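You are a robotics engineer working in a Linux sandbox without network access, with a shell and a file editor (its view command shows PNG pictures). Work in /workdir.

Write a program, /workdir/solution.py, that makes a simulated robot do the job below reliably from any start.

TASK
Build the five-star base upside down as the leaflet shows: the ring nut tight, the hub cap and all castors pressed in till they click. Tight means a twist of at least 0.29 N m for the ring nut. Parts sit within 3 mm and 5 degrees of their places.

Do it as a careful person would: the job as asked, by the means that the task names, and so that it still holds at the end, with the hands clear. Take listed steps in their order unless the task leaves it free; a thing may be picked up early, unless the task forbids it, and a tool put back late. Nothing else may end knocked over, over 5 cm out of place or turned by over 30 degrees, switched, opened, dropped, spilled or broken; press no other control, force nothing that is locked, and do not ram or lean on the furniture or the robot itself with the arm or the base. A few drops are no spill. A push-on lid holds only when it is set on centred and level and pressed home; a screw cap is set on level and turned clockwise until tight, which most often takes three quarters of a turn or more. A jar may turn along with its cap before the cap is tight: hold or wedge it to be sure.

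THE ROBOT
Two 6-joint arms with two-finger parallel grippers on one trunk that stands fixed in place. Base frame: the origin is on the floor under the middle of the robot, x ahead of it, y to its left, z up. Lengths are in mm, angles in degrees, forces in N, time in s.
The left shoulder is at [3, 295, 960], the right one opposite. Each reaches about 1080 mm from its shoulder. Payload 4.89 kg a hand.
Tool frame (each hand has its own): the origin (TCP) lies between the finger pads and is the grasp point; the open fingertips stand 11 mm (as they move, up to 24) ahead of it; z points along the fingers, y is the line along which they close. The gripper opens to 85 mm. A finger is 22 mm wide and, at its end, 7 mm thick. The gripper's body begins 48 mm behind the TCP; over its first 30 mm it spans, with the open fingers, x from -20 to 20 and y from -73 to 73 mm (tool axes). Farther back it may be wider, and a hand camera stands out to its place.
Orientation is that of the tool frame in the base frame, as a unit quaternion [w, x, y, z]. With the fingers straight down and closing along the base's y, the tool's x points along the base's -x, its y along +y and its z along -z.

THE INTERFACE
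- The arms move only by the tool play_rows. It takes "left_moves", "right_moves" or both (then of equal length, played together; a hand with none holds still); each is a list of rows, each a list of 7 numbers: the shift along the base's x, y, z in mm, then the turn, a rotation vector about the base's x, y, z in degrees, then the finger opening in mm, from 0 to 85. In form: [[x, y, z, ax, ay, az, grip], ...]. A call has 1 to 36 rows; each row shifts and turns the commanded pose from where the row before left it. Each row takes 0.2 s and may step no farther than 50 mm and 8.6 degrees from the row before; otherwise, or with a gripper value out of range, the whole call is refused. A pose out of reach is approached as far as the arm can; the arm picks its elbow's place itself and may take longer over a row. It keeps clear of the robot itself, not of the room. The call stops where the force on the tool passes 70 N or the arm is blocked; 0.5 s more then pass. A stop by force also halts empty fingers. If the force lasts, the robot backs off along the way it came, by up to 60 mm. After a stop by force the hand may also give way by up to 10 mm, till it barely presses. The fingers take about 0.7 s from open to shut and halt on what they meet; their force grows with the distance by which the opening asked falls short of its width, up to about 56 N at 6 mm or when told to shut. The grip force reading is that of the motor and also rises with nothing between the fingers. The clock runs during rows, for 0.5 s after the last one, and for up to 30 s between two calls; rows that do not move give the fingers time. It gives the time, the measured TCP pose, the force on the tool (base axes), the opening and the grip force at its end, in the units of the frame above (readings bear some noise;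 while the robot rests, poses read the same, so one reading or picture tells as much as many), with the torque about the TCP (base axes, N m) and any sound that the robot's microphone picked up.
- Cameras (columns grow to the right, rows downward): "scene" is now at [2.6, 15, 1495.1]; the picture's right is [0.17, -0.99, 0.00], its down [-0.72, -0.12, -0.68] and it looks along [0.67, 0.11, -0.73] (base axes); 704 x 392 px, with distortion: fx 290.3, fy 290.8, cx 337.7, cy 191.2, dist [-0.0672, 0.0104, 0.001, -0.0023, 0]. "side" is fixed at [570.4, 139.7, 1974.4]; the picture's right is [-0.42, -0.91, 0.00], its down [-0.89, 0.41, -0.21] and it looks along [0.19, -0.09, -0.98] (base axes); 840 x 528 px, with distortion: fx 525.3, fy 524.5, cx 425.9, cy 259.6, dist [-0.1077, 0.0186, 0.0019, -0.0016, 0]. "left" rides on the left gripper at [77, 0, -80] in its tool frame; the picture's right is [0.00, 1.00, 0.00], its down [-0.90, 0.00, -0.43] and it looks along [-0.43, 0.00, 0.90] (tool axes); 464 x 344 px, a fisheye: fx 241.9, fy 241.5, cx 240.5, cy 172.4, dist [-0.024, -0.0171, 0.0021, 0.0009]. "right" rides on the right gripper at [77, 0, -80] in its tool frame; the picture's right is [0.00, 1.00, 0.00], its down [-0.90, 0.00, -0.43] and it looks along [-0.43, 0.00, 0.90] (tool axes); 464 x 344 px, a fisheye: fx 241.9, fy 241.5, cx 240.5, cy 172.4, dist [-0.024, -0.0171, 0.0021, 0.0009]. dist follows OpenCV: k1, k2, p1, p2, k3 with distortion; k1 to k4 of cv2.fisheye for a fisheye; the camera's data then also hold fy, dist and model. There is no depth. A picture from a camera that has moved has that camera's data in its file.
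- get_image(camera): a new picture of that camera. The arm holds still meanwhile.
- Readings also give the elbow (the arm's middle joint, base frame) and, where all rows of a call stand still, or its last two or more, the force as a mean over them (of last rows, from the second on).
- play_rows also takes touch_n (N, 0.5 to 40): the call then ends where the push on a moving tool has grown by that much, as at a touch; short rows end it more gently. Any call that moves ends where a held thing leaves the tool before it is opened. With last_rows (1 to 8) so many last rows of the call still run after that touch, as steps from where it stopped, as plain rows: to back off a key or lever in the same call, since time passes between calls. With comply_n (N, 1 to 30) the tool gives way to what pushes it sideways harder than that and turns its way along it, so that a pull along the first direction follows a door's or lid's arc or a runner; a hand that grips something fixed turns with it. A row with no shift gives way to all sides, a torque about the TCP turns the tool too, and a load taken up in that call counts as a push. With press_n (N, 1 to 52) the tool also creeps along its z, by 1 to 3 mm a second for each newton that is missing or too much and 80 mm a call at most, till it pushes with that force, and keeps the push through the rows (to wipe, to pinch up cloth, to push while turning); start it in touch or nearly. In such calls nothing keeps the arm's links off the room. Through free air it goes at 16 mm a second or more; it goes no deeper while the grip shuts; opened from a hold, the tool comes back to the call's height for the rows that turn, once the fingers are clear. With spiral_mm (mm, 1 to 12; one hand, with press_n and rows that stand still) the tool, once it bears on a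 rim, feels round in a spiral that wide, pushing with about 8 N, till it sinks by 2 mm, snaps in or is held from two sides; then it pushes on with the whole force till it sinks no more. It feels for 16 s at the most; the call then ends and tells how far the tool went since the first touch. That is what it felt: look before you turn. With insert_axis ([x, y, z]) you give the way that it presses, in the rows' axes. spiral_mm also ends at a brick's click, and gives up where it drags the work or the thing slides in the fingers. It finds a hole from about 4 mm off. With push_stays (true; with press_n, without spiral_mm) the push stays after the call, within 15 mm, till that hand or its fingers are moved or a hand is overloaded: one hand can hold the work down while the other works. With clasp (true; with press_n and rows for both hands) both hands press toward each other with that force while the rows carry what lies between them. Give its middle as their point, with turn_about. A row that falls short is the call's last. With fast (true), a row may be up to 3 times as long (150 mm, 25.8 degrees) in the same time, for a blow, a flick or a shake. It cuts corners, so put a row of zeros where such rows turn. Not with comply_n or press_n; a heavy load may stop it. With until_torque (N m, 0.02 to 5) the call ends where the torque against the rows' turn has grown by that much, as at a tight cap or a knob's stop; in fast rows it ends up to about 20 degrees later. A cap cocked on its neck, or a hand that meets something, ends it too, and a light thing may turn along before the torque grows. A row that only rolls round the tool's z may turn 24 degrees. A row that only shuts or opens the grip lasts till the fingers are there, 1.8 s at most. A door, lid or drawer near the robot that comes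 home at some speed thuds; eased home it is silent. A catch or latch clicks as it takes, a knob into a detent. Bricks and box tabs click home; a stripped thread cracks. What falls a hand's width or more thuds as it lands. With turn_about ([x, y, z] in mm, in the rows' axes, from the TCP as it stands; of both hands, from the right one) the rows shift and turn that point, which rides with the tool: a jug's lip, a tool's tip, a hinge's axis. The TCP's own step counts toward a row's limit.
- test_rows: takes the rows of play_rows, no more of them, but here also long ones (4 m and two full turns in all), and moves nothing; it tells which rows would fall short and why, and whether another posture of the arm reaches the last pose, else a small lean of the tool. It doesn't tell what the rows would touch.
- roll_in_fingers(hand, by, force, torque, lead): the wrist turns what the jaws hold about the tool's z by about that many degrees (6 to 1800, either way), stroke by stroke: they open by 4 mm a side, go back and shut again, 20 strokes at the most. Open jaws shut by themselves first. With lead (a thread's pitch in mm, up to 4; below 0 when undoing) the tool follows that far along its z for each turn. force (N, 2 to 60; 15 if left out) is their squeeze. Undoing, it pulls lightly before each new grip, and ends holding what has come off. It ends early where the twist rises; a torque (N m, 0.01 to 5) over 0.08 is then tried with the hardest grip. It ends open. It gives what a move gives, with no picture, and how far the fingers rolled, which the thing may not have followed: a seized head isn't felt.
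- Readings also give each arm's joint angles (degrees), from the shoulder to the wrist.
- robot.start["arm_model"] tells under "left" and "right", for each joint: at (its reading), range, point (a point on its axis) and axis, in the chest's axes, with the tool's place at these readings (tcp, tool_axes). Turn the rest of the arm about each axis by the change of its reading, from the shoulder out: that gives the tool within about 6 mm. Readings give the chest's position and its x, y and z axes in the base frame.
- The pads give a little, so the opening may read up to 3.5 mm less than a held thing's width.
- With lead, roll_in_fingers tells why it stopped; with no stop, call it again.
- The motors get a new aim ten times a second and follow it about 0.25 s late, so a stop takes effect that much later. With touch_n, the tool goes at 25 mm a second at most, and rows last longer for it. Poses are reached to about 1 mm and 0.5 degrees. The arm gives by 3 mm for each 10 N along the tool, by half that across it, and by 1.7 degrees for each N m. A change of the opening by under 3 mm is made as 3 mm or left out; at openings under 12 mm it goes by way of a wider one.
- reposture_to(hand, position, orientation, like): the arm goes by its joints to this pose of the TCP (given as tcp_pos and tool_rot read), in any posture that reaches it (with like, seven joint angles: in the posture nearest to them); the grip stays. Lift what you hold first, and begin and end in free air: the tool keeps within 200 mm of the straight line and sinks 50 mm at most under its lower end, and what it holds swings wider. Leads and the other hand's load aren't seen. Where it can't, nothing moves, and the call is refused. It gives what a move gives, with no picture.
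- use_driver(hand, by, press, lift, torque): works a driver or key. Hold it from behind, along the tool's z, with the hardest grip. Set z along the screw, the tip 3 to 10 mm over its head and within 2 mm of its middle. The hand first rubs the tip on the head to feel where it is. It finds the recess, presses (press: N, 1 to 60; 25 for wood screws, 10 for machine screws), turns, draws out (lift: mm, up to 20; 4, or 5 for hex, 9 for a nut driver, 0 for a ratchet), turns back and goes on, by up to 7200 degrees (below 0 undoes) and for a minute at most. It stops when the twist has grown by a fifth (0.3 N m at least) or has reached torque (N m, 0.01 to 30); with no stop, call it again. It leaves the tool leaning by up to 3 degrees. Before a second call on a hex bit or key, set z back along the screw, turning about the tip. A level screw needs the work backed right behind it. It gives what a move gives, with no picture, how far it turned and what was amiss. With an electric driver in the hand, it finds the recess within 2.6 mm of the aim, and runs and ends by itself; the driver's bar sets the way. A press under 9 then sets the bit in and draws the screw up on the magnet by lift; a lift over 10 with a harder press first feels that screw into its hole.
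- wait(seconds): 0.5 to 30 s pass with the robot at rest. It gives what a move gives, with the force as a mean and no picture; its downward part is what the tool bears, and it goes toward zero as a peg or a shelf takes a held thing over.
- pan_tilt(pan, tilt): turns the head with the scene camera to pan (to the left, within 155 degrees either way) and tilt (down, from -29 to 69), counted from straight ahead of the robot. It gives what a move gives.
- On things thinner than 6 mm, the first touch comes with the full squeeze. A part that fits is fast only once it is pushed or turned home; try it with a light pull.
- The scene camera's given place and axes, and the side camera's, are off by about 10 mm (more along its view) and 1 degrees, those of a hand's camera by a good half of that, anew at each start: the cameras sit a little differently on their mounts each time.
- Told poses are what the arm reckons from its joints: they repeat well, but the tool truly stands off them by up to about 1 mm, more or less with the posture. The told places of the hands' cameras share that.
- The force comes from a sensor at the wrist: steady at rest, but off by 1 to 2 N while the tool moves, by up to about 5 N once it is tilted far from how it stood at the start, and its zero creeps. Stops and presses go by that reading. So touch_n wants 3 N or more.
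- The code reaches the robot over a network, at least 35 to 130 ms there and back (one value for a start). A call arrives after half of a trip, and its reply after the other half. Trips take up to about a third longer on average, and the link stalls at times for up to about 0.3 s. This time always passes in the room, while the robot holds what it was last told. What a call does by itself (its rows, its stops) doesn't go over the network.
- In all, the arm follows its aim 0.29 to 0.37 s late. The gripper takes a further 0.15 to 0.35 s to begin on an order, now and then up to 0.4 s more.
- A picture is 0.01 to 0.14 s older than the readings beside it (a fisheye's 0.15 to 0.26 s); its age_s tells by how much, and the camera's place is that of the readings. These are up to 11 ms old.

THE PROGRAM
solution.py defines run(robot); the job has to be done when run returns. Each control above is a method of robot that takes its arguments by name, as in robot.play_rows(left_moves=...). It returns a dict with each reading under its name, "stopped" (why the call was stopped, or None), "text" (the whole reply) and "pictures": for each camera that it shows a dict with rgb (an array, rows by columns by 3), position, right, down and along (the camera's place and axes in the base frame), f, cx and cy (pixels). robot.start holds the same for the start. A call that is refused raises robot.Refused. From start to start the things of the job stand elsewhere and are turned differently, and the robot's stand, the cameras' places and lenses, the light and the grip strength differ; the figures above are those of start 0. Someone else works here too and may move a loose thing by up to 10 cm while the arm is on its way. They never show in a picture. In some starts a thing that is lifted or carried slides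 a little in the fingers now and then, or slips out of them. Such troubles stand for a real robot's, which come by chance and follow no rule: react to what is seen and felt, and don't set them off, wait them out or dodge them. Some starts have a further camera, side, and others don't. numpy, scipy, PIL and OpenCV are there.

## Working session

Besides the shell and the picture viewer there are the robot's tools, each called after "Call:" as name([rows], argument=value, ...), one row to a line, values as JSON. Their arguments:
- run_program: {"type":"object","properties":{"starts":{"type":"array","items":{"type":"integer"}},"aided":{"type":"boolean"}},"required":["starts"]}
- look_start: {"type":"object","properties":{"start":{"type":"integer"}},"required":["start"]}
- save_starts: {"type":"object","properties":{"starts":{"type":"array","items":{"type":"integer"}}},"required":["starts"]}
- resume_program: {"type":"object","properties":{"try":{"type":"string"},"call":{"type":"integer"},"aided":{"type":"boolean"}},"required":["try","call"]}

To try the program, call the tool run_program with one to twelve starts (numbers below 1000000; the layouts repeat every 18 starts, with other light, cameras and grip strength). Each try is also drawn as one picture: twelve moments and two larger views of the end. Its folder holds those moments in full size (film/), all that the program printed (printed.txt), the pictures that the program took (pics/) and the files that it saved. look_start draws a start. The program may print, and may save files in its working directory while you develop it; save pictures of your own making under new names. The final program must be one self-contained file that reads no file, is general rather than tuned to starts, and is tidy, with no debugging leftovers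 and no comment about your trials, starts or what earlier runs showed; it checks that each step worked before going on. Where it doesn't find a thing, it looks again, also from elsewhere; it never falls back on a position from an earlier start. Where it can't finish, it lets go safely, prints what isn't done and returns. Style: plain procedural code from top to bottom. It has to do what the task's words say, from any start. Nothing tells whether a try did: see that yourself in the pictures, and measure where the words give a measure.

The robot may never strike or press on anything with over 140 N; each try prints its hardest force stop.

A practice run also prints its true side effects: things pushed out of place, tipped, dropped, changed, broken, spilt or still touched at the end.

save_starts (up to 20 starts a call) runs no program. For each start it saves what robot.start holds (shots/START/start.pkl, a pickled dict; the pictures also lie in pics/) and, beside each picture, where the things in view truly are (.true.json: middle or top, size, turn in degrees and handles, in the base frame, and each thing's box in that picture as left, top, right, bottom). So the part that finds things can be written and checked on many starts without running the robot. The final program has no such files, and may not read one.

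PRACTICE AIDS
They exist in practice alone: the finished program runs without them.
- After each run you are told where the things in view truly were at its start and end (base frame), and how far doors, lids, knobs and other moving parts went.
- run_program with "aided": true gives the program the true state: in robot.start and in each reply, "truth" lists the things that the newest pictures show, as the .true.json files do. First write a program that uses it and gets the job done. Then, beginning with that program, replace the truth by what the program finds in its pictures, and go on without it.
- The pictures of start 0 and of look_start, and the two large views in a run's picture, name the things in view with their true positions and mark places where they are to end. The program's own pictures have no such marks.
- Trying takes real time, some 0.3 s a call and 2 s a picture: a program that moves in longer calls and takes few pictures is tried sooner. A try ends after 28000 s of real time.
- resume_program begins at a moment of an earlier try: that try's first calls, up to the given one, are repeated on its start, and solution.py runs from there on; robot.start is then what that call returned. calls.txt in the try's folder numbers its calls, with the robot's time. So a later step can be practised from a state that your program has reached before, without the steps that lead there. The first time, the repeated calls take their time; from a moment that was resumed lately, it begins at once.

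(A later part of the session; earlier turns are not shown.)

```bash
cd /workdir && wc -l src/* && cat src/a_geometry.py src/b_vision.py
```

```text
  246 src/a_geometry.py
  168 src/b_vision.py
  196 src/c_finding.py
  276 src/d_planning.py
  129 src/e_moving.py
  132 src/f_keeping.py
  254 src/g_building.py
   25 src/z_debug.py
 1426 total
"""Builds the five-star base upside down, in the order of the leaflet.

Every part is a small model of convex prisms. The hand cameras find the parts by these models,
and the same models keep the hands clear. Lengths are in mm, angles in degrees, forces in N.
"""
from functools import lru_cache
from itertools import product
from operator import itemgetter
from types import SimpleNamespace as Record

import cv2
import numpy as np

# ---------------------------------------------------------------------------------- geometry

X, Y, Z = np.eye(3)
first = itemgetter(0)


def turn(axis, degrees):
    """The rotation matrix about an axis."""
    return cv2.Rodrigues(np.radians(degrees) * np.asarray(axis, float))[0]


def turn_vector(rotation):
    """The rotation vector of a rotation matrix, in degrees."""
    return np.degrees(cv2.Rodrigues(np.ascontiguousarray(rotation))[0].ravel())


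def swing(start, end):
    """The smallest rotation that takes one unit vector to another."""
    axis = np.cross(start, end)
    return turn(unit(axis), np.degrees(np.arctan2(length(axis), np.dot(start, end))))


def frame(place=(0, 0, 0), rotation=np.eye(3)):
    pose = np.eye(4)
    pose[:3, :3], pose[:3, 3] = rotation, place
    return pose


def inverse(pose):
    return frame(-pose[:3, :3].T @ pose[:3, 3], pose[:3, :3].T)


def shifted(pose, shift):
    return frame(pose[:3, 3] + shift, pose[:3, :3])


def turned(pose, rotation, pivot):
    return frame(pivot, rotation) @ shifted(pose, -pivot)


def apply(pose, points):
    return points @ pose[:3, :3].T + pose[:3, 3]


def length(vectors):
    return np.sqrt(np.sum(np.square(vectors), axis=-1))


def unit(vectors):
    return vectors / (length(vectors)[..., None] + 1e-12)


def angle_between(one, other):
    return np.degrees(np.arccos(np.clip(np.dot(one, other), -1, 1)))


def heading(vector):
    return np.degrees(np.arctan2(vector[1], vector[0]))


def wrapped(angle, period=360):
    return (angle + period / 2) % period - period / 2


# ------------------------------------------------------------------------------------ models

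TABLE, BOARD, BLACK, GREY, ALLOY, MIRROR, PALE, POCKET, HOLE, WHITE, ORANGE, HAND = range(12)
# How each paint may look: its least and most brightness and its warmth of colour (the table has
# 1 of each), then how far it passes for colourless, dark, white and orange.
LOOKS = np.array([(0.6, 1.0, 1, 0, 0, 0, 0), (0.35, 0.55, 1.2, 0, 0, 0, 0),
                  (0.05, 0.3, 0, 1, 1, 0, 0), (0.35, 0.8, 0, 1, 0.1, 0, 0),
                  (0.45, 1.3, 0, 1, 0, 0.3, 0), (0.1, 1.3, np.nan, 0, 0, 0, 0),
                  (0.1, 1.3, np.nan, 0.7, 0, 0.4, 0), (0.2, 0.44, 0, 1, 0.4, 0, 0),
                  (0, 0.04, np.nan, 0.7, 0.4, 0, 0), (1.01, 1.4, 0.3, 0.9, 0, 0.9, 0),
                  (0.32, 0.7, 3, 0, 0, 0, 1), (0.05, 0.7, 0, 0, 0, 0, 0)])


def prism(outline, low, high, paint, sides=None, pose=np.eye(4)):
    """A convex outline (anticlockwise) drawn out from low to high along the pose's z."""
    outline = np.asarray(outline, float)
    count = len(outline)
    lower, upper = (np.c_[outline, np.full(count, z)] for z in (low, high))
    normals = np.r_[unit(np.cross(np.roll(lower, -1, 0) - lower, Z)), [-Z, Z]] @ pose[:3, :3].T
    lower, upper = apply(pose, lower), apply(pose, upper)
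    edges = []
    for i in range(count):
        j = (i + 1) % count
        edges.append((upper[i], upper[j], normals[i], normals[-1]))
        if high - low > 0.5:
            edges.append((lower[i], lower[j], normals[i], normals[-2]))
            edges.append((lower[j], upper[j], normals[i], normals[j]))
    samples = []
    for start, end, one, other in edges:
        pieces = max(1, round(length(end - start) / 3.5))
        samples += [(start + (end - start) * (k + 0.5) / pieces, unit(end - start), one, other)
                    for k in range(pieces)]
    return Record(normals=normals, offsets=np.sum(normals * np.r_[lower, lower[:1], upper[:1]], 1),
                  paints=[paint if sides is None else sides] * count + [paint] * 2,
                  samples=np.array(samples), corners=np.r_[lower, upper])


def circle(radius, x=0, y=0):
    count = 2 * int(np.clip(3.6 * np.sqrt(radius), 5, 30))
    angles = np.arange(count) * 2 * np.pi / count
    radius *= 1 + (np.pi / count) ** 2 / 3
    return np.c_[x + radius * np.cos(angles), y + radius * np.sin(angles)]


def taper(start, end, half_start, half_end):
    return [(start, -half_start), (end, -half_end), (end, half_end), (start, half_start)]


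def box(x0, x1, y0, y1):
    return [(x0, y0), (x1, y0), (x1, y1), (x0, y1)]


def mark(outline, height, paint, pose=np.eye(4)):
    """A flat patch on a face: the mouth of a hole or of a pocket."""
    return prism(outline, height - 0.1, height + 0.1, paint, pose=pose)


def solid(*prisms, middle=None):
    corners = np.concatenate([p.corners for p in prisms])
    middle = (corners.min(0) + corners.max(0)) / 2 if middle is None else np.array(middle, float)
    samples = np.concatenate([p.samples for p in prisms])
    return Record(normals=np.concatenate([p.normals for p in prisms]).astype(np.float32),
                  offsets=np.concatenate([p.offsets for p in prisms]).astype(np.float32),
                  paints=np.concatenate([p.paints for p in prisms]),
                  firsts=np.cumsum([0] + [len(p.paints) for p in prisms[:-1]]),
                  prisms=prisms, samples=samples, corners=corners, middle=middle,
                  radius=length(corners - middle).max())


def rail(x):
    """Half the width of a leg's beam, x from its first hole."""
    return 15.1 - (x - 30) * 0.0186


PIN, SOCKET = 34.4, 194.4   # from the hub's axis to a leg's first hole, and on to its socket
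STEM = np.array([19.7, 0, -56.4])       # the tip of a castor's stem, from between its wheels
STAR = [turn(Z, 72 * k) for k in range(5)]
FLIP = frame(rotation=turn(X, 180))
AXLE = frame(rotation=turn(X, -90))
HOOD = [(28.2 * np.cos(a), 28.2 * np.sin(a)) for a in np.radians(np.linspace(66, 207, 12))]

# Each part has z up as it sits in the finished base, and its origin on its axis.
SHAPES = {
    "hub": solid(prism(circle(62), 0, 4, BLACK), prism(circle(17.1), 4, 49.5, BLACK),
                 prism(circle(17.1), 49.5, 71.3, ALLOY), mark(circle(11.6), 73.3, HOLE),
                 *[prism(circle(3.2, *(spoke @ X * radius)[:2]), 4, 19.6, ALLOY, MIRROR)
                   for spoke in STAR for radius in (PIN, PIN + 18.1)]),
    "leg": solid(prism(taper(-10, 30.2, 13, 13), 5, 29.8, ALLOY, MIRROR),
                 prism(taper(30, 186, rail(30), rail(186)), 0, 29.8, ALLOY, MIRROR),
                 prism(circle(16, SOCKET), 0, 29.8, ALLOY, MIRROR),
                 mark(circle(8.45, SOCKET), 29.8, POCKET),
                 mark(circle(3.8), 29.8, HOLE), mark(circle(3.8, 18.1), 29.8, HOLE),
                 *[mark(taper(x, min(x + 16.3, 179), rail(x) - 3.25, rail(x + 16) - 3.25), 29.8,
                        POCKET) for x in 33.5 + 19.4 * np.arange(8)]),
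    "plate": solid(prism(circle(59.6), 0, 3.4, BLACK), prism(circle(24.9), 3.4, 17.8, BLACK),
                   mark(circle(17.6), 17.8, MIRROR)),
    "nut": solid(prism(circle(27.3), 0, 17.6, ORANGE), mark(circle(17.7), 17.6, MIRROR),
                 mark(circle(17.7), 0, MIRROR, FLIP)),
    "cap": solid(prism(circle(10), 0, 10.5, BLACK), prism(circle(18.6), 10.5, 21, BLACK)),
    "bush": solid(prism(circle(7.85), 0, 20, WHITE, PALE),
                  prism(circle(11.9), 20, 27, WHITE, PALE),
                  mark(circle(5.6), 27, HOLE), mark(circle(5.6), 0, HOLE, FLIP)),
    "castor": solid(prism(circle(24.5), 6.6, 21, GREY, pose=AXLE),
                    prism(circle(24.5), -21, -6.6, GREY, pose=AXLE),
                    prism(circle(18.85), -22, 22, BLACK, pose=AXLE),
                    prism(HOOD, -20.5, 20.5, BLACK, pose=AXLE),
                    prism(circle(9, STEM[0]), -36.3, -5, BLACK),
                    prism(circle(5, STEM[0]), STEM[2], -36.3, ALLOY, PALE), middle=(0, 0, 0)),
    "leg board": solid(prism(box(-203, 203, -150, 150), 0, 9, BOARD),
                       prism(circle(16, 130, -108), 9, 22, BOARD)),
    "castor board": solid(prism(box(-129, 129, -151, 151), 0, 9, BOARD),
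                          *[prism(circle(14, x, y), 9, 31, BOARD)
                            for x, y in ((95, 113), (95, 13), (10, 113), (10, 13), (10, -87))],
                          *[prism(circle(5, -80, y), 9, 27, BOARD) for y in range(-110, 120, 56)]),
}


def thing(kind, pose, shape=None):
    return Record(kind=kind, pose=pose, shape=shape or SHAPES[kind], fitted=False)


def middle(item):
    return apply(item.pose, item.shape.middle)


def corners(item):
    return apply(item.pose, item.shape.corners)


def cast(items, eye, rays):
    """Distance, paint and surface normal where each unit ray from the eye first meets a thing."""
    far, paint, normal = np.full(len(rays), np.inf), np.full(len(rays), TABLE), 0 * rays + Z
    for item in items:
        shape, towards = item.shape, middle(item) - eye
        near = np.flatnonzero(towards @ towards - (rays @ towards) ** 2 < shape.radius ** 2)
        if not len(near):
            continue
        slope = (rays[near] @ item.pose[:3, :3]).astype(np.float32) @ shape.normals.T
        room = shape.offsets - shape.normals @ apply(inverse(item.pose), eye).astype(np.float32)
        reach = room / np.where(slope == 0, np.float32(1e-9), slope)
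        entries = np.where(slope < 0, reach, -np.inf)
        enter = np.maximum.reduceat(entries, shape.firsts, axis=1)
        leave = np.minimum.reduceat(np.where(slope < 0, np.inf, reach), shape.firsts, axis=1)
        enter = np.where((enter < leave) & (enter > 0), enter, np.inf).min(1)
        hit = enter < far[near]
        face = np.argmax(entries[hit] == enter[hit, None], axis=1)
        near = near[hit]
        far[near], paint[near] = enter[hit], shape.paints[face]
        normal[near] = shape.normals[face] @ item.pose[:3, :3].T
    return far, paint, normal


def fingertip(opening):
    """How far the fingertips stand ahead of the TCP."""
    return np.sqrt(57.15 ** 2 - (opening / 2 - 5.1) ** 2) - 32.2


@lru_cache
def hand_shape(opening):
    """The fingers, their links and the gripper's body in the tool frame."""
    half, tip = opening / 2, fingertip(opening)
    parts = [prism(circle(38), -150, -72, HAND), prism(box(-20, 20, -14, 14), -72, -50, HAND)]
    for side in (1, -1):
        pose = frame(rotation=np.array([side * Y, Z, side * X]).T)
        pad = [(half, tip), (half, tip - 38), (half + 15, tip - 38), (half + 7.5, tip)]
        link = [(half + 6, tip - 38), (half, tip - 45), (5, -75), (50, -92),
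                (half + 32, tip - 53), (half + 28, tip - 44)]
        parts += [prism(pad, -11, 11, HAND, pose=pose), prism(link, -18, 18, HAND, pose=pose)]
    return solid(*parts)
# ------------------------------------------------------------------------------------ seeing

HANDS = ("left", "right")
MOUNT = {hand: np.eye(4) for hand in HANDS}     # each camera's true place in its told frame
WOOD = {}                                       # the table's colour as each camera sees it


def new_view(hand, picture, tool, opening):
    axes = np.array([picture["right"], picture["down"], picture["along"]], float).T
    left, _, right = np.linalg.svd(axes)
    return Record(hand=hand, told=frame(picture["position"], left @ right), maps=None,
                  rgb=np.asarray(picture["rgb"]), bend=np.array(picture["dist"], float),
                  focus=np.array([picture["f"], picture["fy"]]),
                  centre=np.array([picture["cx"], picture["cy"]]),
                  gripper=thing("hand", tool, hand_shape(round(opening))))


def camera(view):
    return view.told @ MOUNT[view.hand]


def project(view, points):
    """The pixels of points in a fisheye picture."""
    local = apply(inverse(camera(view)), points)
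    aside = length(local[..., :2]) + 1e-9
    angle = np.minimum(np.arctan2(aside, local[..., 2]), 1.3)
    bent = angle * (1 + angle ** 2 * np.polyval(view.bend[::-1], angle ** 2))
    return local[..., :2] * (bent / aside)[..., None] * view.focus + view.centre


def in_picture(view, pixels):
    size = np.array(view.rgb.shape[1::-1])
    return (np.all((pixels > 5) & (pixels < size - 6), axis=-1)
            & (length((pixels - view.centre) / view.focus) < 0.95))


def sample(image, pixels):
    return cv2.remap(image, pixels.astype(np.float32), None, cv2.INTER_LINEAR)


def learn_wood(views):
    """Takes the commonest light colour in the upper halves of the pictures for the table's."""
    for hand in HANDS:
        colours = np.concatenate([v.rgb[20:190:4, 60:400:4].reshape(-1, 3)
                                  for v in views if v.hand == hand]) + 1.0
        light = colours[colours.sum(1) > np.percentile(colours.sum(1), 70)]
        WOOD[hand] = np.median(light, axis=0)


def maps(view):
    """Brightness and warmth for finding edges, and how much each pixel is like each paint."""
    if view.maps is None:
        rgb = cv2.GaussianBlur(view.rgb.astype(np.float32), (0, 0), 0.7)
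        red, green, blue = cv2.split((rgb + 4) / (WOOD[view.hand] + 4).astype(np.float32))
        light = (red + green + blue) / 3
        warmth = np.log(red / blue)
        neutral = (ramp(warmth, -0.04, -0.14) * ramp(warmth, -0.56, -0.44)
                   * ramp(np.log(green ** 2 / (red * blue)), 0.26, 0.14))
        likeness = [neutral, neutral * ramp(light, 0.42, 0.26), neutral * ramp(light, 0.6, 0.9),
                    ramp(warmth, 0.7, 1.0)]
        view.maps = Record(edges=cv2.merge([light, red - 0.72 * blue]), paints=cv2.merge(likeness),
                           warmth=warmth)
    return view.maps


def ramp(values, none, full):
    return np.clip((values - none) / (full - none), 0, 1).astype(np.float32)


def outline(view, item, others):
    """The thing's edges that the view should show, with the change of look across each."""
    eye = camera(view)[:3, 3]
    points, along, one, other = np.moveaxis(item.shape.samples, 1, 0)
    sight = points - apply(inverse(item.pose), eye)
    faces_one, faces_other = np.sum(one * sight, 1) < 0, np.sum(other * sight, 1) < 0
    keep = (faces_one != faces_other) | (faces_one & (np.sum(one * other, 1) < 0.6))
    keep &= in_picture(view, project(view, apply(item.pose, points)))
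    points, along = points[keep], along[keep]
    sight = apply(item.pose, points) - eye
    across = unit(np.cross(sight, along @ item.pose[:3, :3].T))
    step = across * length(sight)[:, None] * 1.2 / view.focus[0]
    scene = [item, view.gripper] + [o for o in others if o is not item]
    far, paint, normal = (np.split(found, 3) for found in
                          cast(scene, eye, unit(np.r_[sight, sight - step, sight + step])))
    before, after = LOOKS[paint[1]], LOOKS[paint[2]]
    lighter = 1.0 * (after[:, 0] > before[:, 1]) - (after[:, 1] < before[:, 0])
    warmer = np.nan_to_num(after[:, 2] - before[:, 2])
    warmer = np.sign(warmer) * (abs(warmer) > 0.5)
    keep = (far[0] > length(sight) - 1) & (paint[1] != HAND) & (paint[2] != HAND)
    keep &= (paint[1] != paint[2]) | (np.sum(normal[1] * normal[2], 1) < 0.6)
    weight = np.where((lighter != 0) | (warmer != 0), 1, 0.3)
    return Record(view=view, item=item, points=points[keep], along=along[keep], across=across[keep],
                  lighter=lighter[keep], warmer=warmer[keep], weight=weight[keep])


def find_edges(line, reach):
    """Looks across each expected edge for the picture's own, up to reach pixels away."""
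    view, pose = line.view, line.item.pose
    points = apply(pose, line.points)
    pixels = project(view, points)
    along = unit(project(view, points + 0.1 * line.along @ pose[:3, :3].T) - pixels)
    line.normal = along[:, ::-1] * (1, -1)
    side = np.sum((project(view, points + 0.1 * line.across) - pixels) * line.normal, 1)
    line.normal *= np.sign(side)[:, None]
    steps = np.arange(-reach - 1.5, reach + 1.51, 0.5)
    strip = pixels[:, None] + steps[:, None] * line.normal[:, None]
    profile = sum(sample(maps(view).edges, strip + k * along[:, None]) for k in (-1, 0, 1)) / 3
    rise, steps = profile[:, 4:] - profile[:, :-4], steps[2:-2]
    lighter = np.where(line.lighter[:, None] == 0, abs(rise[..., 0]),
                       np.maximum(rise[..., 0] * line.lighter[:, None], 0))
    strength = np.hypot(lighter, 2 * np.maximum(rise[..., 1] * line.warmer[:, None], 0))
    peaks = (strength[:, 1:-1] >= strength[:, :-2]) & (strength[:, 1:-1] > strength[:, 2:])
    merit = np.sqrt(strength[:, 1:-1]) * peaks * np.exp(-0.7 * (steps[1:-1] / reach) ** 2)
    rows, best = np.arange(len(points)), np.argmax(merit, axis=1) + 1
    low, top, high = (strength[rows, best + k] for k in (-1, 0, 1))
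    offset = steps[best] + np.clip(0.25 * (low - high) / np.minimum(low + high - 2 * top, -1e-6),
                                   -0.5, 0.5)
    line.found = pixels + offset[:, None] * line.normal
    line.trust = line.weight * ramp(top, 0.03, 0.12) * peaks.any(1)


def edge_errors(line):
    """How many pixels each edge is off, and how that changes with a shift of its point."""
    points = apply(line.item.pose, line.points)
    pixels = project(line.view, points + np.r_[[0 * X], 0.1 * np.eye(3)][:, None])
    errors = np.sum((pixels - line.found) * line.normal, axis=-1)
    return errors[0], (errors[1:] - errors[0]).T / 0.1, points


def fit(items, views, others, slack, axes=np.eye(3), reaches=(6, 4, 2.5, 2), calibrate=None):
    """Moves things as one till their edges lie on the pictures'; gives the share that match.

    slack is how far they are likely to be off along and about the axes (three mm, three degrees).
    With calibrate, that hand's camera is moved on its mount as well.
    """
    spread = np.r_[slack, [8, 8, 8, 1.5, 1.5, 1.5] if calibrate else []]
    moved, score = np.zeros(len(spread)), 0
    for reach in reaches:
        lines = [outline(view, item, others) for view, item in product(views, items)]
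        lines = [line for line in lines if len(line.points)]
        if sum(line.weight.sum() for line in lines) < 10:
            return 0
        for line in lines:
            find_edges(line, reach)
        trust = np.concatenate([line.trust for line in lines])
        for _ in range(4):
            errors, slopes, pivot = [], [], middle(items[0])
            for line in lines:
                error, slope, points = edge_errors(line)
                blocks = [slope @ axes, np.radians(np.cross(points - pivot, slope)) @ axes]
                if calibrate:
                    eye = camera(line.view)
                    blocks += [-slope @ eye[:3, :3],
                               -np.radians(np.cross(points - eye[:3, 3], slope)) @ eye[:3, :3]]
                errors.append(error)
                slopes.append(np.hstack(blocks))
            errors, slopes = np.concatenate(errors), np.concatenate(slopes)
            weighted = slopes.T * trust / (1 + (errors / (0.3 * reach)) ** 2) / 4
            step = -np.linalg.solve(weighted @ slopes + np.diag(spread ** -2.0),
                                    weighted @ errors + moved / spread ** 2)
            moved += step
            for item in items:
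                item.pose = shifted(turned(item.pose, turn(axes @ step[3:6], 1), pivot),
                                    axes @ step[:3])
            if calibrate:
                MOUNT[calibrate] = MOUNT[calibrate] @ frame(step[6:9], turn(step[9:], 1))
        score = trust @ ramp(abs(errors), 1.6, 0.8) / sum(line.weight.sum() for line in lines)
    return score
```

```bash
cd /workdir && cat src/c_finding.py src/d_planning.py
```

```text
# ----------------------------------------------------------------------------------- finding

TOP = 740                                       # the height of the table
SCENE = Record(parts=[], boards=[], backdrop=[], front=None)
COUNTS = {"hub": 1, "plate": 1, "leg": 5, "castor": 5, "nut": 1, "bush": 5, "cap": 1}
# How each part may rest: its lean from upright, after what yaw it looks the same, and a step of yaw.
RESTS = {"hub": [(0, 72, 6)], "plate": [(0, 1, 1)], "leg": [(0, 360, 5)], "nut": [(0, 1, 1)],
         "castor": [(0, 360, 20), (90, 360, 45), (-90, 360, 45)],
         "bush": [(0, 1, 1), (78.6, 360, 20), (180, 1, 1)], "cap": [(0, 1, 1), (180, 1, 1)]}
FLAT = (3, 3, 0.05, 0.05, 0.05, 3)              # the slack of a thing that can only slide
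# Bare metal is dark or white as the light falls, so there the outline has to count.
STRESS = {"leg": (1, 0.3, 0, 1), "bush": (0.8, 0.6, 1, 1)}


def ground(spot):
    """The height of the table or of a board at a spot."""
    return TOP + 9 * any(np.all(abs(apply(inverse(b.pose), spot)) < b.shape.corners.max(0) + 999 * Z)
                         for b in SCENE.boards)


def resting(kind, lean, yaw, spot):
    """A part with its middle over the spot, resting on what is there."""
    item = thing(kind, frame(rotation=turn(Z, yaw) @ turn(X, lean)))
    shift = spot - middle(item)
    shift[2] = ground(spot) - corners(item)[:, 2].min()
    return thing(kind, shifted(item.pose, shift))


def lattice(centre, half, pitch):
    """A level grid of points that reaches half (along x, along y) to each side of the centre."""
    rows, columns = (pitch * np.arange(-n, n + 1) for n in np.broadcast_to(half, 2) // pitch)
    return centre + rows[:, None, None] * X + columns[:, None] * Y


def fill(image, points, value):
    """Paints the convex hull of the points."""
    cv2.fillConvexPoly(image, cv2.convexHull(np.round(points * 4).astype(np.int32)), value, shift=2)


def visible(view, points, others=()):
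    """1 for points that lie in the picture with neither the hand nor another thing in line."""
    free = np.ones(view.rgb.shape[:2], np.float32)
    for item in [view.gripper, *others]:
        for part in item.shape.prisms:
            fill(free, project(view, apply(item.pose, part.corners)), 0)
    pixels = project(view, points)
    return sample(cv2.erode(free, np.ones((5, 5))), pixels) * in_picture(view, pixels)


def best_views(views, item, count):
    """The views that show most of a thing, largest and with the least slant."""
    def merit(view):
        sight = camera(view)[:3, 3] - middle(item)
        shown = visible(view, apply(item.pose, item.shape.samples[None, ::5, 0])).mean()
        return shown ** 2 * sight[2] / length(sight) ** 2
    return sorted(views, key=merit, reverse=True)[:count]


def mosaic(views, points, layer, others=()):
    """A map's values on a grid of points, each from the view most nearly above it, and which
    points were seen at all."""
    values, best = None, np.zeros(points.shape[:2])
    for view in views:
        steep = unit(camera(view)[:3, 3] - points)[..., 2] * visible(view, points, others)
        seen = sample(getattr(maps(view), layer), project(view, points))
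        values = 0 * seen if values is None else values
        better = steep > np.maximum(best, 0.45)
        values[better], best[better] = seen[better], steep[better]
    return values, np.float32(best > 0)


def agreement(item, eye, centre, pitch, paints, seen):
    """For each shift of a part over a map: its paints' overlap with the map's, and their sum."""
    rays = unit(lattice(centre, 1.05 * item.shape.radius + 14, pitch) - eye)
    paint = cast([item], eye, rays.reshape(-1, 3))[1].reshape(rays.shape[:2])
    stress = np.float32(STRESS.get(item.kind, (1, 0.8, 0.3, 1)))
    expected, paints = np.float32(LOOKS[paint, 3:]) * stress, paints * stress
    rim = np.ones((2 * int(6 / pitch) + 1,) * 2)
    window = cv2.dilate(np.float32(paint != TABLE), rim) * (paint != MIRROR)
    weights = cv2.merge([window, np.sum(expected ** 2, -1)])
    total = cv2.matchTemplate(cv2.merge([np.sum(paints ** 2, -1), 0.8 * seen + 0.2]), weights,
                              cv2.TM_CCORR)
    return np.array([2 * cv2.matchTemplate(paints, expected, cv2.TM_CCORR), total])


def guesses(kind, views, others, centre, half):
    """Resting poses, best first, that suit the paints of the views as seen from above."""
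    pitch, found = np.clip(SHAPES[kind].radius // 10, 3, 5), []
    for lean, period, step in RESTS[kind]:
        height = np.ptp(corners(thing(kind, frame(rotation=turn(X, lean))))[:, 2])
        level = np.array([*centre[:2], TOP + (20 if kind == "hub" else height + 3)])
        layer = mosaic(views, lattice(level, half, pitch), "paints", others)
        for yaw in range(0, period, step):
            overlap, total = agreement(resting(kind, lean, yaw, level), level + 2000 * Z, level,
                                       pitch, *layer)
            score = overlap / total
            for peak in np.argwhere((score == cv2.dilate(score, np.ones((7, 7)))) & (score > 0.25)):
                spot = np.r_[level[:2] + pitch * (peak - np.array(score.shape) // 2), TOP]
                found.append(Record(score=score[tuple(peak)], lean=lean, yaw=yaw, spot=spot))
    return sorted(found, key=lambda guess: -guess.score)


def recognise(rivals, views, others, reach):
    """Of rival poses of one part, each within reach of the truth, fits the best; gives it with
    its merit, which is 1 where all its edges and paints are seen as they should be."""
    kind, spot, radius = rivals[0].kind, middle(rivals[0]), rivals[0].shape.radius
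    views, pitch = best_views(views, rivals[0], 3), np.clip(radius / 30, 1, 3)
    wide = lattice(spot, 1.05 * radius + 14 + reach, pitch)
    layers = [(camera(v)[:3, 3], mosaic([v], wide, "paints", others)) for v in views[:2]]

    def slide(item):
        centre = np.array([*middle(item)[:2], spot[2]])
        overlap, total = sum(agreement(item, eye, centre, pitch, *layer) for eye, layer in layers)
        peak = np.unravel_index(np.argmax(overlap / total), total.shape)
        shift = spot - centre + np.r_[pitch * (peak - np.array(total.shape) // 2), 0]
        return overlap[peak] / total[peak], thing(kind, shifted(item.pose, shift))

    def settle(items, count):
        best, tried = (0, items[0]), []
        for _, item in sorted(map(slide, items), key=first, reverse=True):
            if len(tried) < count and all(length(corners(item) - c).max() > 8 for c in tried):
                tried.append(corners(item))
                lean = 8 if kind in ("castor", "bush") else 1
                edges = fit([item], views, others, [5, 5, 4, lean, lean, 8], reaches=(7, 4, 3, 2))
                best = max(best, (edges * slide(item)[0], item), key=first)
        return best

    best = settle(rivals, 2)
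    pose = best[1].pose
    if kind == "castor" and abs(pose[2, 1]) > 0.5:
        level = turned(pose, swing(pose[:3, 1], np.sign(pose[2, 1]) * Z), pose[:3, 3])
        for start in [pose] + [turned(level, turn(a, 14), pose[:3, 3]) for a in (X, Y, -X, -Y)]:
            for side in (0, 180):
                spins = [frame(rotation=turn(Z, side) @ turn(Y, a)) for a in range(0, 360, 15)]
                best = max(best, settle([thing(kind, start @ s) for s in spins], 2), key=first)
            if best[0] > 0.5:
                break
    elif kind != "castor":
        level_off(best[1], views, others)
    return best


def level_off(item, views, others):
    """Sets a part exactly as it rests on level ground, if the views agree as well with that."""
    axis = item.pose[:3, 2]
    lean = min((rest[0] for rest in RESTS[item.kind]), key=lambda a: abs(a - angle_between(axis, Z)))
    axis_at_rest = turn(Z, heading(axis)) @ turn(Y, lean) @ Z
    level = thing(item.kind, turned(item.pose, swing(axis, axis_at_rest), middle(item)))
    level.pose = shifted(level.pose, (ground(middle(item)) - corners(level)[:, 2].min()) * Z)
    if length(corners(level) - corners(item)).max() < 6:
        score = fit([level], views, others, FLAT, reaches=(4, 2.5, 2))
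        if score > 0.92 * fit([item], views, others, [1] * 6, reaches=(2,)):
            item.pose = level.pose


def search(kind, views, others, count, centre=(780, 140), half=(370, 800)):
    """Looks through the views for up to count parts of a kind, besides the things known."""
    left, found = guesses(kind, views, others, centre, half), []
    for _ in range(count + 4):
        if not left or len(found) == count:
            break
        spot = left[0].spot
        rivals = [resting(kind, guess.lean, guess.yaw, spot) for guess in left
                  if length(guess.spot - spot) < 20][:16]
        merit, item = recognise(rivals, views, others + found, 24)
        left = [guess for guess in left if length(guess.spot - spot) >= 20]
        if merit > 0.3:
            found.append(item)
            item.merit = merit  #DBG
            footprint = cv2.convexHull(np.float32(corners(item)[:, :2]))
            left = [g for g in left if cv2.pointPolygonTest(footprint, g.spot[:2], True) < -8]
    return found


def find_furniture(views):
    """Finds the table's front edge and the two boards with what stands on them."""
    points = lattice(np.array([780, 140, TOP + 9.0]), (370, 800), 2)
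    warmth = mosaic(views, points, "warmth")[0]
    brown = np.uint8((warmth > 0.22) & (warmth < 0.7))
    for operation, size in ((cv2.MORPH_OPEN, 5), (cv2.MORPH_CLOSE, 25)):
        brown = cv2.morphologyEx(brown, operation, np.ones((size, size)))
    lines = cv2.findContours(brown, cv2.RETR_EXTERNAL, cv2.CHAIN_APPROX_SIMPLE)[0]
    poses = []
    for line in sorted(lines, key=cv2.contourArea)[-2:]:
        centre, _, yaw = cv2.minAreaRect(np.float32(points[line[:, 0, 1], line[:, 0, 0], :2]))
        poses.append(frame([*centre, TOP], turn(Z, wrapped(yaw, 90))))
    poses.sort(key=lambda pose: -pose[1, 3])
    SCENE.boards = [thing(kind, pose) for kind, pose in zip(("leg board", "castor board"), poses)]
    warmth, seen = mosaic(views, points - 9 * Z, "warmth")
    wood = ((warmth > -0.15) & (seen > 0))[:, 250:550].mean(1)
    SCENE.front = points[np.argmax(wood > 0.5), 0, 0]
    # What lies behind the boards is not part of the job.
    rear, left = SCENE.boards[0].pose[:2, 3] + (218, -150)
    blocks = [(rear - 45, left - 300, 30), (rear, 1000, 70), (rear + 60, 1000, 300)]
    SCENE.backdrop = [thing("backdrop", frame(TOP * Z), solid(
        *[prism(box(x, 1340, -800, y), 0, height, BOARD) for x, y, height in blocks]))]
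# ---------------------------------------------------------------------------------- planning

DOWN = np.diag([-1.0, 1, -1])
SPINS = np.array([frame(rotation=turn(Z, yaw)) for yaw in range(0, 360, 15)])
ROUND = ("plate", "nut", "cap", "bush")
CORNER = np.array([350, -850])                  # where the height maps begin
SHOULDERS = {"left": np.array([60, 420, 960]), "right": np.array([60, -420, 960])}
LENS, SIGHT = np.array([77, 0, -80]), np.array([-0.43, 0, 0.903])   # the camera on the tool


def wrist(hand, place, pointing):
    """The joints of the wrist, from the tool inwards, its middle link and the arm's stretch."""
    shoulder = SHOULDERS[hand]
    side = np.sign(shoulder[1])
    outer = place - 242 * pointing
    away = outer - shoulder
    azimuth = (np.arctan2(away[..., 1], away[..., 0])
               + side * np.arcsin(np.minimum(134 / length(away[..., :2]), 1)))
    across = np.stack([-np.sin(azimuth), np.cos(azimuth), 0 * azimuth], -1)
    link = unit(np.cross(pointing, across))
    inner = outer - 100 * link
    forearm = inner + 134 * side * across
    joints = [outer, inner, (inner + forearm) / 2, forearm, 0.85 * forearm + 0.15 * shoulder]
    return Record(joints=np.stack(joints, -2), link=link, stretch=length(forearm - shoulder))


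def roll_of(hand, tools):
    """The angle of the arm's last joint, anticlockwise as seen from behind the tool."""
    link = wrist(hand, tools[..., :3, 3], tools[..., :3, 2]).link
    return np.degrees(np.arctan2(-np.sum(link * tools[..., :3, 1], -1),
                                 -np.sum(link * tools[..., :3, 0], -1)))


def tool_at(hand, place, pointing, roll):
    x = turn(pointing, -roll) @ -wrist(hand, place, pointing).link
    return frame(place, np.array([x, np.cross(pointing, x), pointing]).T)


def in_reach(hand, tools, rise=0):
    stretch = wrist(hand, tools[..., :3, 3] + rise * Z, tools[..., :3, 2]).stretch
    return (stretch < 808) & (abs(roll_of(hand, tools)) < 168) & (tools[..., 2, 2] < -0.48)


@lru_cache
def hand_points(opening, width):
    """Points on the fingers, open and on a thing of that width, on the gripper and the camera."""
    points = [(x, y, -50) for x in (-20, 0, 20) for y in (-14, 0, 14)]
    points += [(x, y, z) for x in (62, 77, 92) for y in (-14, 14) for z in (-72, -108)]
    points += [(x, y, z) for x, y in circle(38)[::4] for z in (-72, -110, -150, -190)]
    for side, half in product((1, -1), (opening / 2, width / 2)):
        tip = fingertip(2 * half)
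        points += [(x, side * (half + y), tip) for x in (-11, -4, 4, 11) for y in (0, 7.5)]
        points += [(x, side * (half + y), tip - z) for x in (-11, 11)
                   for y, z in ((0, 13), (10, 13), (0, 26), (13, 26))]
        points += [(x, side * (half + y), tip - z) for x in (-18, 0, 18)
                   for y, z in ((0, 42), (16, 42), (32, 46), (32, 80))]
    return np.array(points)


def skin(item):
    """Points on a part, in its own frame."""
    return item.shape.samples[::4, 0]


def height_maps(things, margins=(1, 2, 5, 9, 45)):
    """How high the things stand over each mm of the table, widened by each of the margins."""
    blocks = [apply(item.pose, part.corners) for item in things for part in item.shape.prisms]
    heights = {margin: np.full((1000, 1900), TOP, np.uint16) for margin in margins}
    for block in sorted(blocks, key=lambda points: points[:, 2].max()):
        hull = cv2.convexHull(np.round(block[:, 1::-1] - CORNER[::-1]).astype(np.int32))
        for margin, image in heights.items():
            cv2.fillConvexPoly(image, hull, round(block[:, 2].max()))
            cv2.polylines(image, [hull], True, round(block[:, 2].max()), 2 * margin)
    return heights


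def sunk(heights, points):
    """How far the lowest of each set of points lies under a height map; below 0 if all are clear."""
    cells = np.clip(points[..., :2] + 0.5 - CORNER, 0, np.array(heights.shape) - 1).astype(np.int32)
    return np.max(heights[cells[..., 0], cells[..., 1]] - points[..., 2], axis=-1)


def carried(poses, points):
    return points @ np.swapaxes(poses[..., :3, :3], -1, -2) + poses[..., None, :3, 3]


def surroundings(*without):
    return [item for item in SCENE.boards + SCENE.backdrop + SCENE.parts
            if not any(item is other for other in without)]


def hand_costs(hand, tools, points, heights, rise=70):
    """How awkward each tool pose is; endless where the arm can't take it or rise from it."""
    costs = np.full(tools.shape[:-2], np.inf)
    able = in_reach(hand, tools) & in_reach(hand, tools, rise)
    tools = tools[able]
    arm, points = wrist(hand, tools[:, :3, 3], tools[:, :3, 2]), carried(tools, points)
    cost = (4 * (1 + tools[:, 2, 2]) + (roll_of(hand, tools) / 170) ** 2
            + ramp(arm.stretch, 770, 808) + 2 * ramp(-tools[:, 2, 0], 0.2, 0.8))
    for margin, price in ((1, np.inf), (2, 8), (5, 2), (9, 0.7)):
        cost[sunk(heights[margin], points) > -1] += price
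    cost[sunk(heights[45], arm.joints - 60 * Z) > 0] = np.inf
    costs[able] = cost
    return costs


def viewpoint(hand, point, like, distance):
    """A pose, turned much like the one given, from which the hand's camera looks at a point."""
    outward = turn(Z, heading(point - SHOULDERS[hand]))
    tools = []
    for lean, yaw in product(range(0, 61, 6), range(0, 360, 15)):
        rotation = outward @ turn(Y, -lean) @ outward.T @ turn(Z, yaw) @ DOWN
        tools.append(frame(point - rotation @ (LENS + distance * SIGHT), rotation))
    tools = np.array(tools)
    unlike = np.arccos(np.clip((np.sum(tools[:, :3, :3] * like, (1, 2)) - 1) / 2, -1, 1))
    slant = ramp(tools[:, 2, :3] @ SIGHT, -0.85, -0.4)
    heights, points = height_maps(surroundings()), hand_points(85, 85) + 10 * Z
    for rise in (0, 30, 60, 100):
        costs = hand_costs(hand, frame(rise * Z) @ tools, points, heights, 0) + 3 * (unlike + slant)
        if np.isfinite(costs.min()):
            return shifted(tools[np.argmin(costs)], rise * Z)
    return None


def grips_round(point, floor, width, leans, yaws=(0,), price=0, pose=np.eye(4)):
    """Grips on a point from above, leaning about the line of closing, the pads above the floor."""
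    grips, height = [], point[2] - floor
    for yaw, lean in product(yaws, leans):
        rotation, slant = turn(Z, yaw) @ turn(Y, -lean) @ DOWN, np.radians(abs(lean))
        inset = min(height / (2 * np.sin(slant) + 1e-9), 11)
        depth = min((height - inset * np.sin(slant)) / np.cos(slant), 15.5)
        place = point - rotation @ (np.sign(lean) * (11 - inset), 0, fingertip(width) - depth)
        grips.append(Record(pose=pose @ frame(place, rotation), width=width, opening=width + 11,
                            price=price))
    return grips


LEANS = (0, 15, -15, 30, -30, 45, -45)
LYING = frame(rotation=turn(Y, 78.6))           # has z up where a bush lies on its side
GRIPS = {
    "hub": grips_round((0, 0, 58), 42, 34, LEANS[:5], range(0, 360, 15)),
    "leg": (grips_round((62, 0, 22), 9, 29, LEANS, (0,))
            + grips_round((62, 0, 22), 9, 29, LEANS, (180,), 3)
            + grips_round((100, 0, 22), 9, 28, LEANS, (0, 180), 4)),
    "plate": grips_round((0, 0, 15.5), 5.5, 50, LEANS),
    "nut": grips_round((0, 0, 14.5), 3, 55, LEANS),
    "cap": grips_round((0, 0, 19.5), 11.5, 37, LEANS),
    "bush": (grips_round((0, 0, 24.5), 15, 24, LEANS)
             + grips_round((0, 0, -8), -18, 16, LEANS[:5], pose=FLIP)
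             + grips_round((-22, 0, 4.6), -5, 24, (0, 20, -20, 40, -40), (0, 180), 1, LYING)
             + grips_round((-2, 0, 0.6), -5, 16, (-50,), (0,), 1, LYING)
             + grips_round((-2, 0, 0.6), -5, 16, (50,), (180,), 1, LYING)),
    "castor": (grips_round((0, 0, 0), -20, 44, LEANS, (180,))
               + grips_round((0, 0, 0), -20, 44, LEANS, (0,), 2)
               + grips_round((0, 0, 0), -20, 56, (45,), (90, -90))
               + grips_round((0, 0, 0), -20, 56, (-45,), (90, -90), 2)
               + [grip for side in (AXLE, FLIP @ AXLE)
                  for height, floor, price in ((4, -11, 0), (16, 4, 1))
                  for grip in grips_round((0, 0, height), floor, 56, LEANS[:5], (90, -90), price, side)
                  + grips_round((0, 0, height), floor, 54, (0, 20, -20), (60, 120, -60, -120), price + 1, side)]),
}


def same_poses(kind, pose):
    """The poses in which a part looks as it does in this one."""
    if kind not in ROUND:
        return pose[None]
    y = unit(np.cross(Z + 0.01 * X, pose[:3, 2]))
    return frame(pose[:3, 3], np.array([np.cross(y, pose[:3, 2]), y, pose[:3, 2]]).T) @ SPINS


def grip_costs(kind, poses, heights):
    """The cost of each hand (first axis) on a part in each of the poses with each grip (last)."""
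    return np.array([np.stack([grip.price + hand_costs(hand, poses @ grip.pose,
                                                       hand_points(grip.opening, grip.width), heights)
                               for grip in GRIPS[kind]], -1) for hand in HANDS])


def free_poses(part):
    """Poses in which a part can be laid down on patches of the table that are to stay free."""
    legs = [thing("leg", goal_poses("leg", place)[0]) for place in places("leg")]
    kind, heights = part.kind, height_maps(surroundings(part) + legs, (1, 9))
    free = np.uint8(heights[1] == TOP)
    free[:int(SCENE.front - CORNER[0])] = 0
    left, right = (int(board.pose[1, 3] - CORNER[1]) for board in SCENE.boards)
    free[:, left:] = free[:, :right] = 0
    room, poses = cv2.distanceTransform(free, cv2.DIST_L2, 5), []
    for _ in range(7):
        row, column = np.unravel_index(np.argmax(room), room.shape)
        spot = np.array([*(CORNER + (row, column)), TOP], float)
        cv2.circle(room, (int(column), int(row)), 80, 0, -1)
        for lean, period, _ in RESTS[kind][kind == "castor":2 + (kind == "castor")]:
            for yaw in range(0, period, 30):
                item = resting(kind, lean, yaw, spot)
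                if sunk(heights[9], apply(item.pose, skin(item))) < 1:
                    poses.append(same_poses(kind, item.pose))
    return np.array(poses)


def plan(item, goals, stops):
    """For each hand and grip, the cost of getting a part into one of the goal poses, and where
    to take it first if it may be laid down and taken anew so many times on the way."""
    kind, heights = item.kind, height_maps(surroundings(item))
    # A bush is let go above its seat, where the fingertips meet the leg, and slides home.
    costs = grip_costs(kind, frame(8 * Z * (kind == "bush")) @ goals, heights)
    costs[:, (goals[:, None] @ [grip.pose for grip in GRIPS[kind]])[..., 2, 2] > -0.68] = np.inf
    loose = height_maps([p for p in surroundings(item) if not p.fitted], (2,))[2]
    costs[:, sunk(loose, carried(goals, skin(item))) > 2] = np.inf
    if kind == "castor":        # once fitted, it stands in the way of taking others close by
        for other in parts(kind, False):
            near = length((goals[:, :3, 3] - middle(other))[:, :2]) < 125
            costs[:, near] += 12 * (other is not item)
    ahead, targets, direct = costs.min(1), goals[costs.argmin(1)], np.ones(costs[:, 0].shape, bool)
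    rests = free_poses(item) if stops else []
    if len(rests):
        costs = grip_costs(kind, rests, heights)
        for _ in range(stops):
            onward = (costs + ahead[:, None, None]).min((0, 2, 3))
            through = (costs + onward[:, None, None] + 6).reshape(2, -1, costs.shape[-1])
            better = through.min(1) < ahead
            targets[better] = rests.reshape(-1, 4, 4)[through.argmin(1)][better]
            ahead, direct = np.minimum(ahead, through.min(1)), direct & ~better
    return Record(ahead=ahead, targets=targets, direct=direct)


def choose(item, way):
    """The cheapest hand and grip to take a part with, given the way on from there."""
    poses = same_poses(item.kind, item.pose)
    costs = grip_costs(item.kind, poses, height_maps(surroundings(item))) + way.ahead[:, None]
    hand, pose, grip = np.unravel_index(np.argmin(costs), costs.shape)
    return Record(cost=costs.min(), item=item, hand=HANDS[hand], pose=poses[pose],
                  grip=GRIPS[item.kind][grip], target=way.targets[hand, grip],
                  direct=way.direct[hand, grip])


def parts(kind, fitted=None):
    return [p for p in SCENE.parts if p.kind == kind and fitted in (None, p.fitted)]


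def places(kind):
    """The empty places for a kind of part: what carries each, and where on that it lies."""
    hub = parts("hub")[0]
    if kind == "leg":
        seats = [(hub, frame(spoke @ X * PIN, spoke)) for spoke in STAR]
    elif kind == "bush":
        seats = [(leg, frame((SOCKET, 0, 9.8))) for leg in parts("leg", True)]
    elif kind == "castor":
        seats = [(bush, frame(4.9 * Z)) for bush in parts("bush", True)]
    else:
        seats = [(hub, frame({"plate": 29.8, "nut": 54, "cap": 62.8}[kind] * Z))]
    return [Record(carrier=carrier, seat=seat) for carrier, seat in seats
            if all(length(middle(thing(kind, carrier.pose @ seat)) - middle(p)) > 90
                   for p in parts(kind, True))]


def goal_poses(kind, place):
    spins = np.eye(4)[None] if kind == "leg" else SPINS
    return place.carrier.pose @ place.seat @ spins @ frame(-STEM * (kind == "castor"))


def building_site():
    """The pose of the hub that leaves most room for the star and is within easiest reach."""
    heights = height_maps(surroundings(*parts("hub"), *parts("leg")), (6, 14, 25, 40))
    between = (SCENE.boards[0].pose[1, 3] + SCENE.boards[1].pose[1, 3]) / 2
    sites = np.array([frame((SCENE.front + x, between + y, TOP), turn(Z, yaw)) for x, y, yaw
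                      in product(range(130, 320, 10), range(-80, 90, 10), range(0, 72, 4))])
    beam = [(x, y, 0) for x in (60, 90, 120, 150, 180, 205, 229, 243) for y in (-14, 14)]
    star = carried(sites, np.concatenate([np.array(beam) @ spoke.T for spoke in STAR]))
    sockets = carried(sites, np.array([spoke @ X * (PIN + SOCKET) for spoke in STAR]))
    costs = sum(price * (sunk(heights[margin], star.reshape(len(sites), 5, -1, 3)) > 0).sum(1)
                for margin, price in ((6, 30), (14, 3), (25, 1.5), (40, 0.5)))
    overhang = SCENE.front - sockets[..., 0]
    costs += np.sum(ramp(overhang, -15, 15) + 10 * ramp(overhang, 15, 70), 1)
    costs += np.sum(ramp(length((sockets - SHOULDERS["right"])[..., :2]), 880, 1040), 1)
    costs += 8 * ramp(length((sites[:, :3, 3] - SHOULDERS["left"])[:, :2]), 780, 900)
    return sites[np.argmin(costs)]
```

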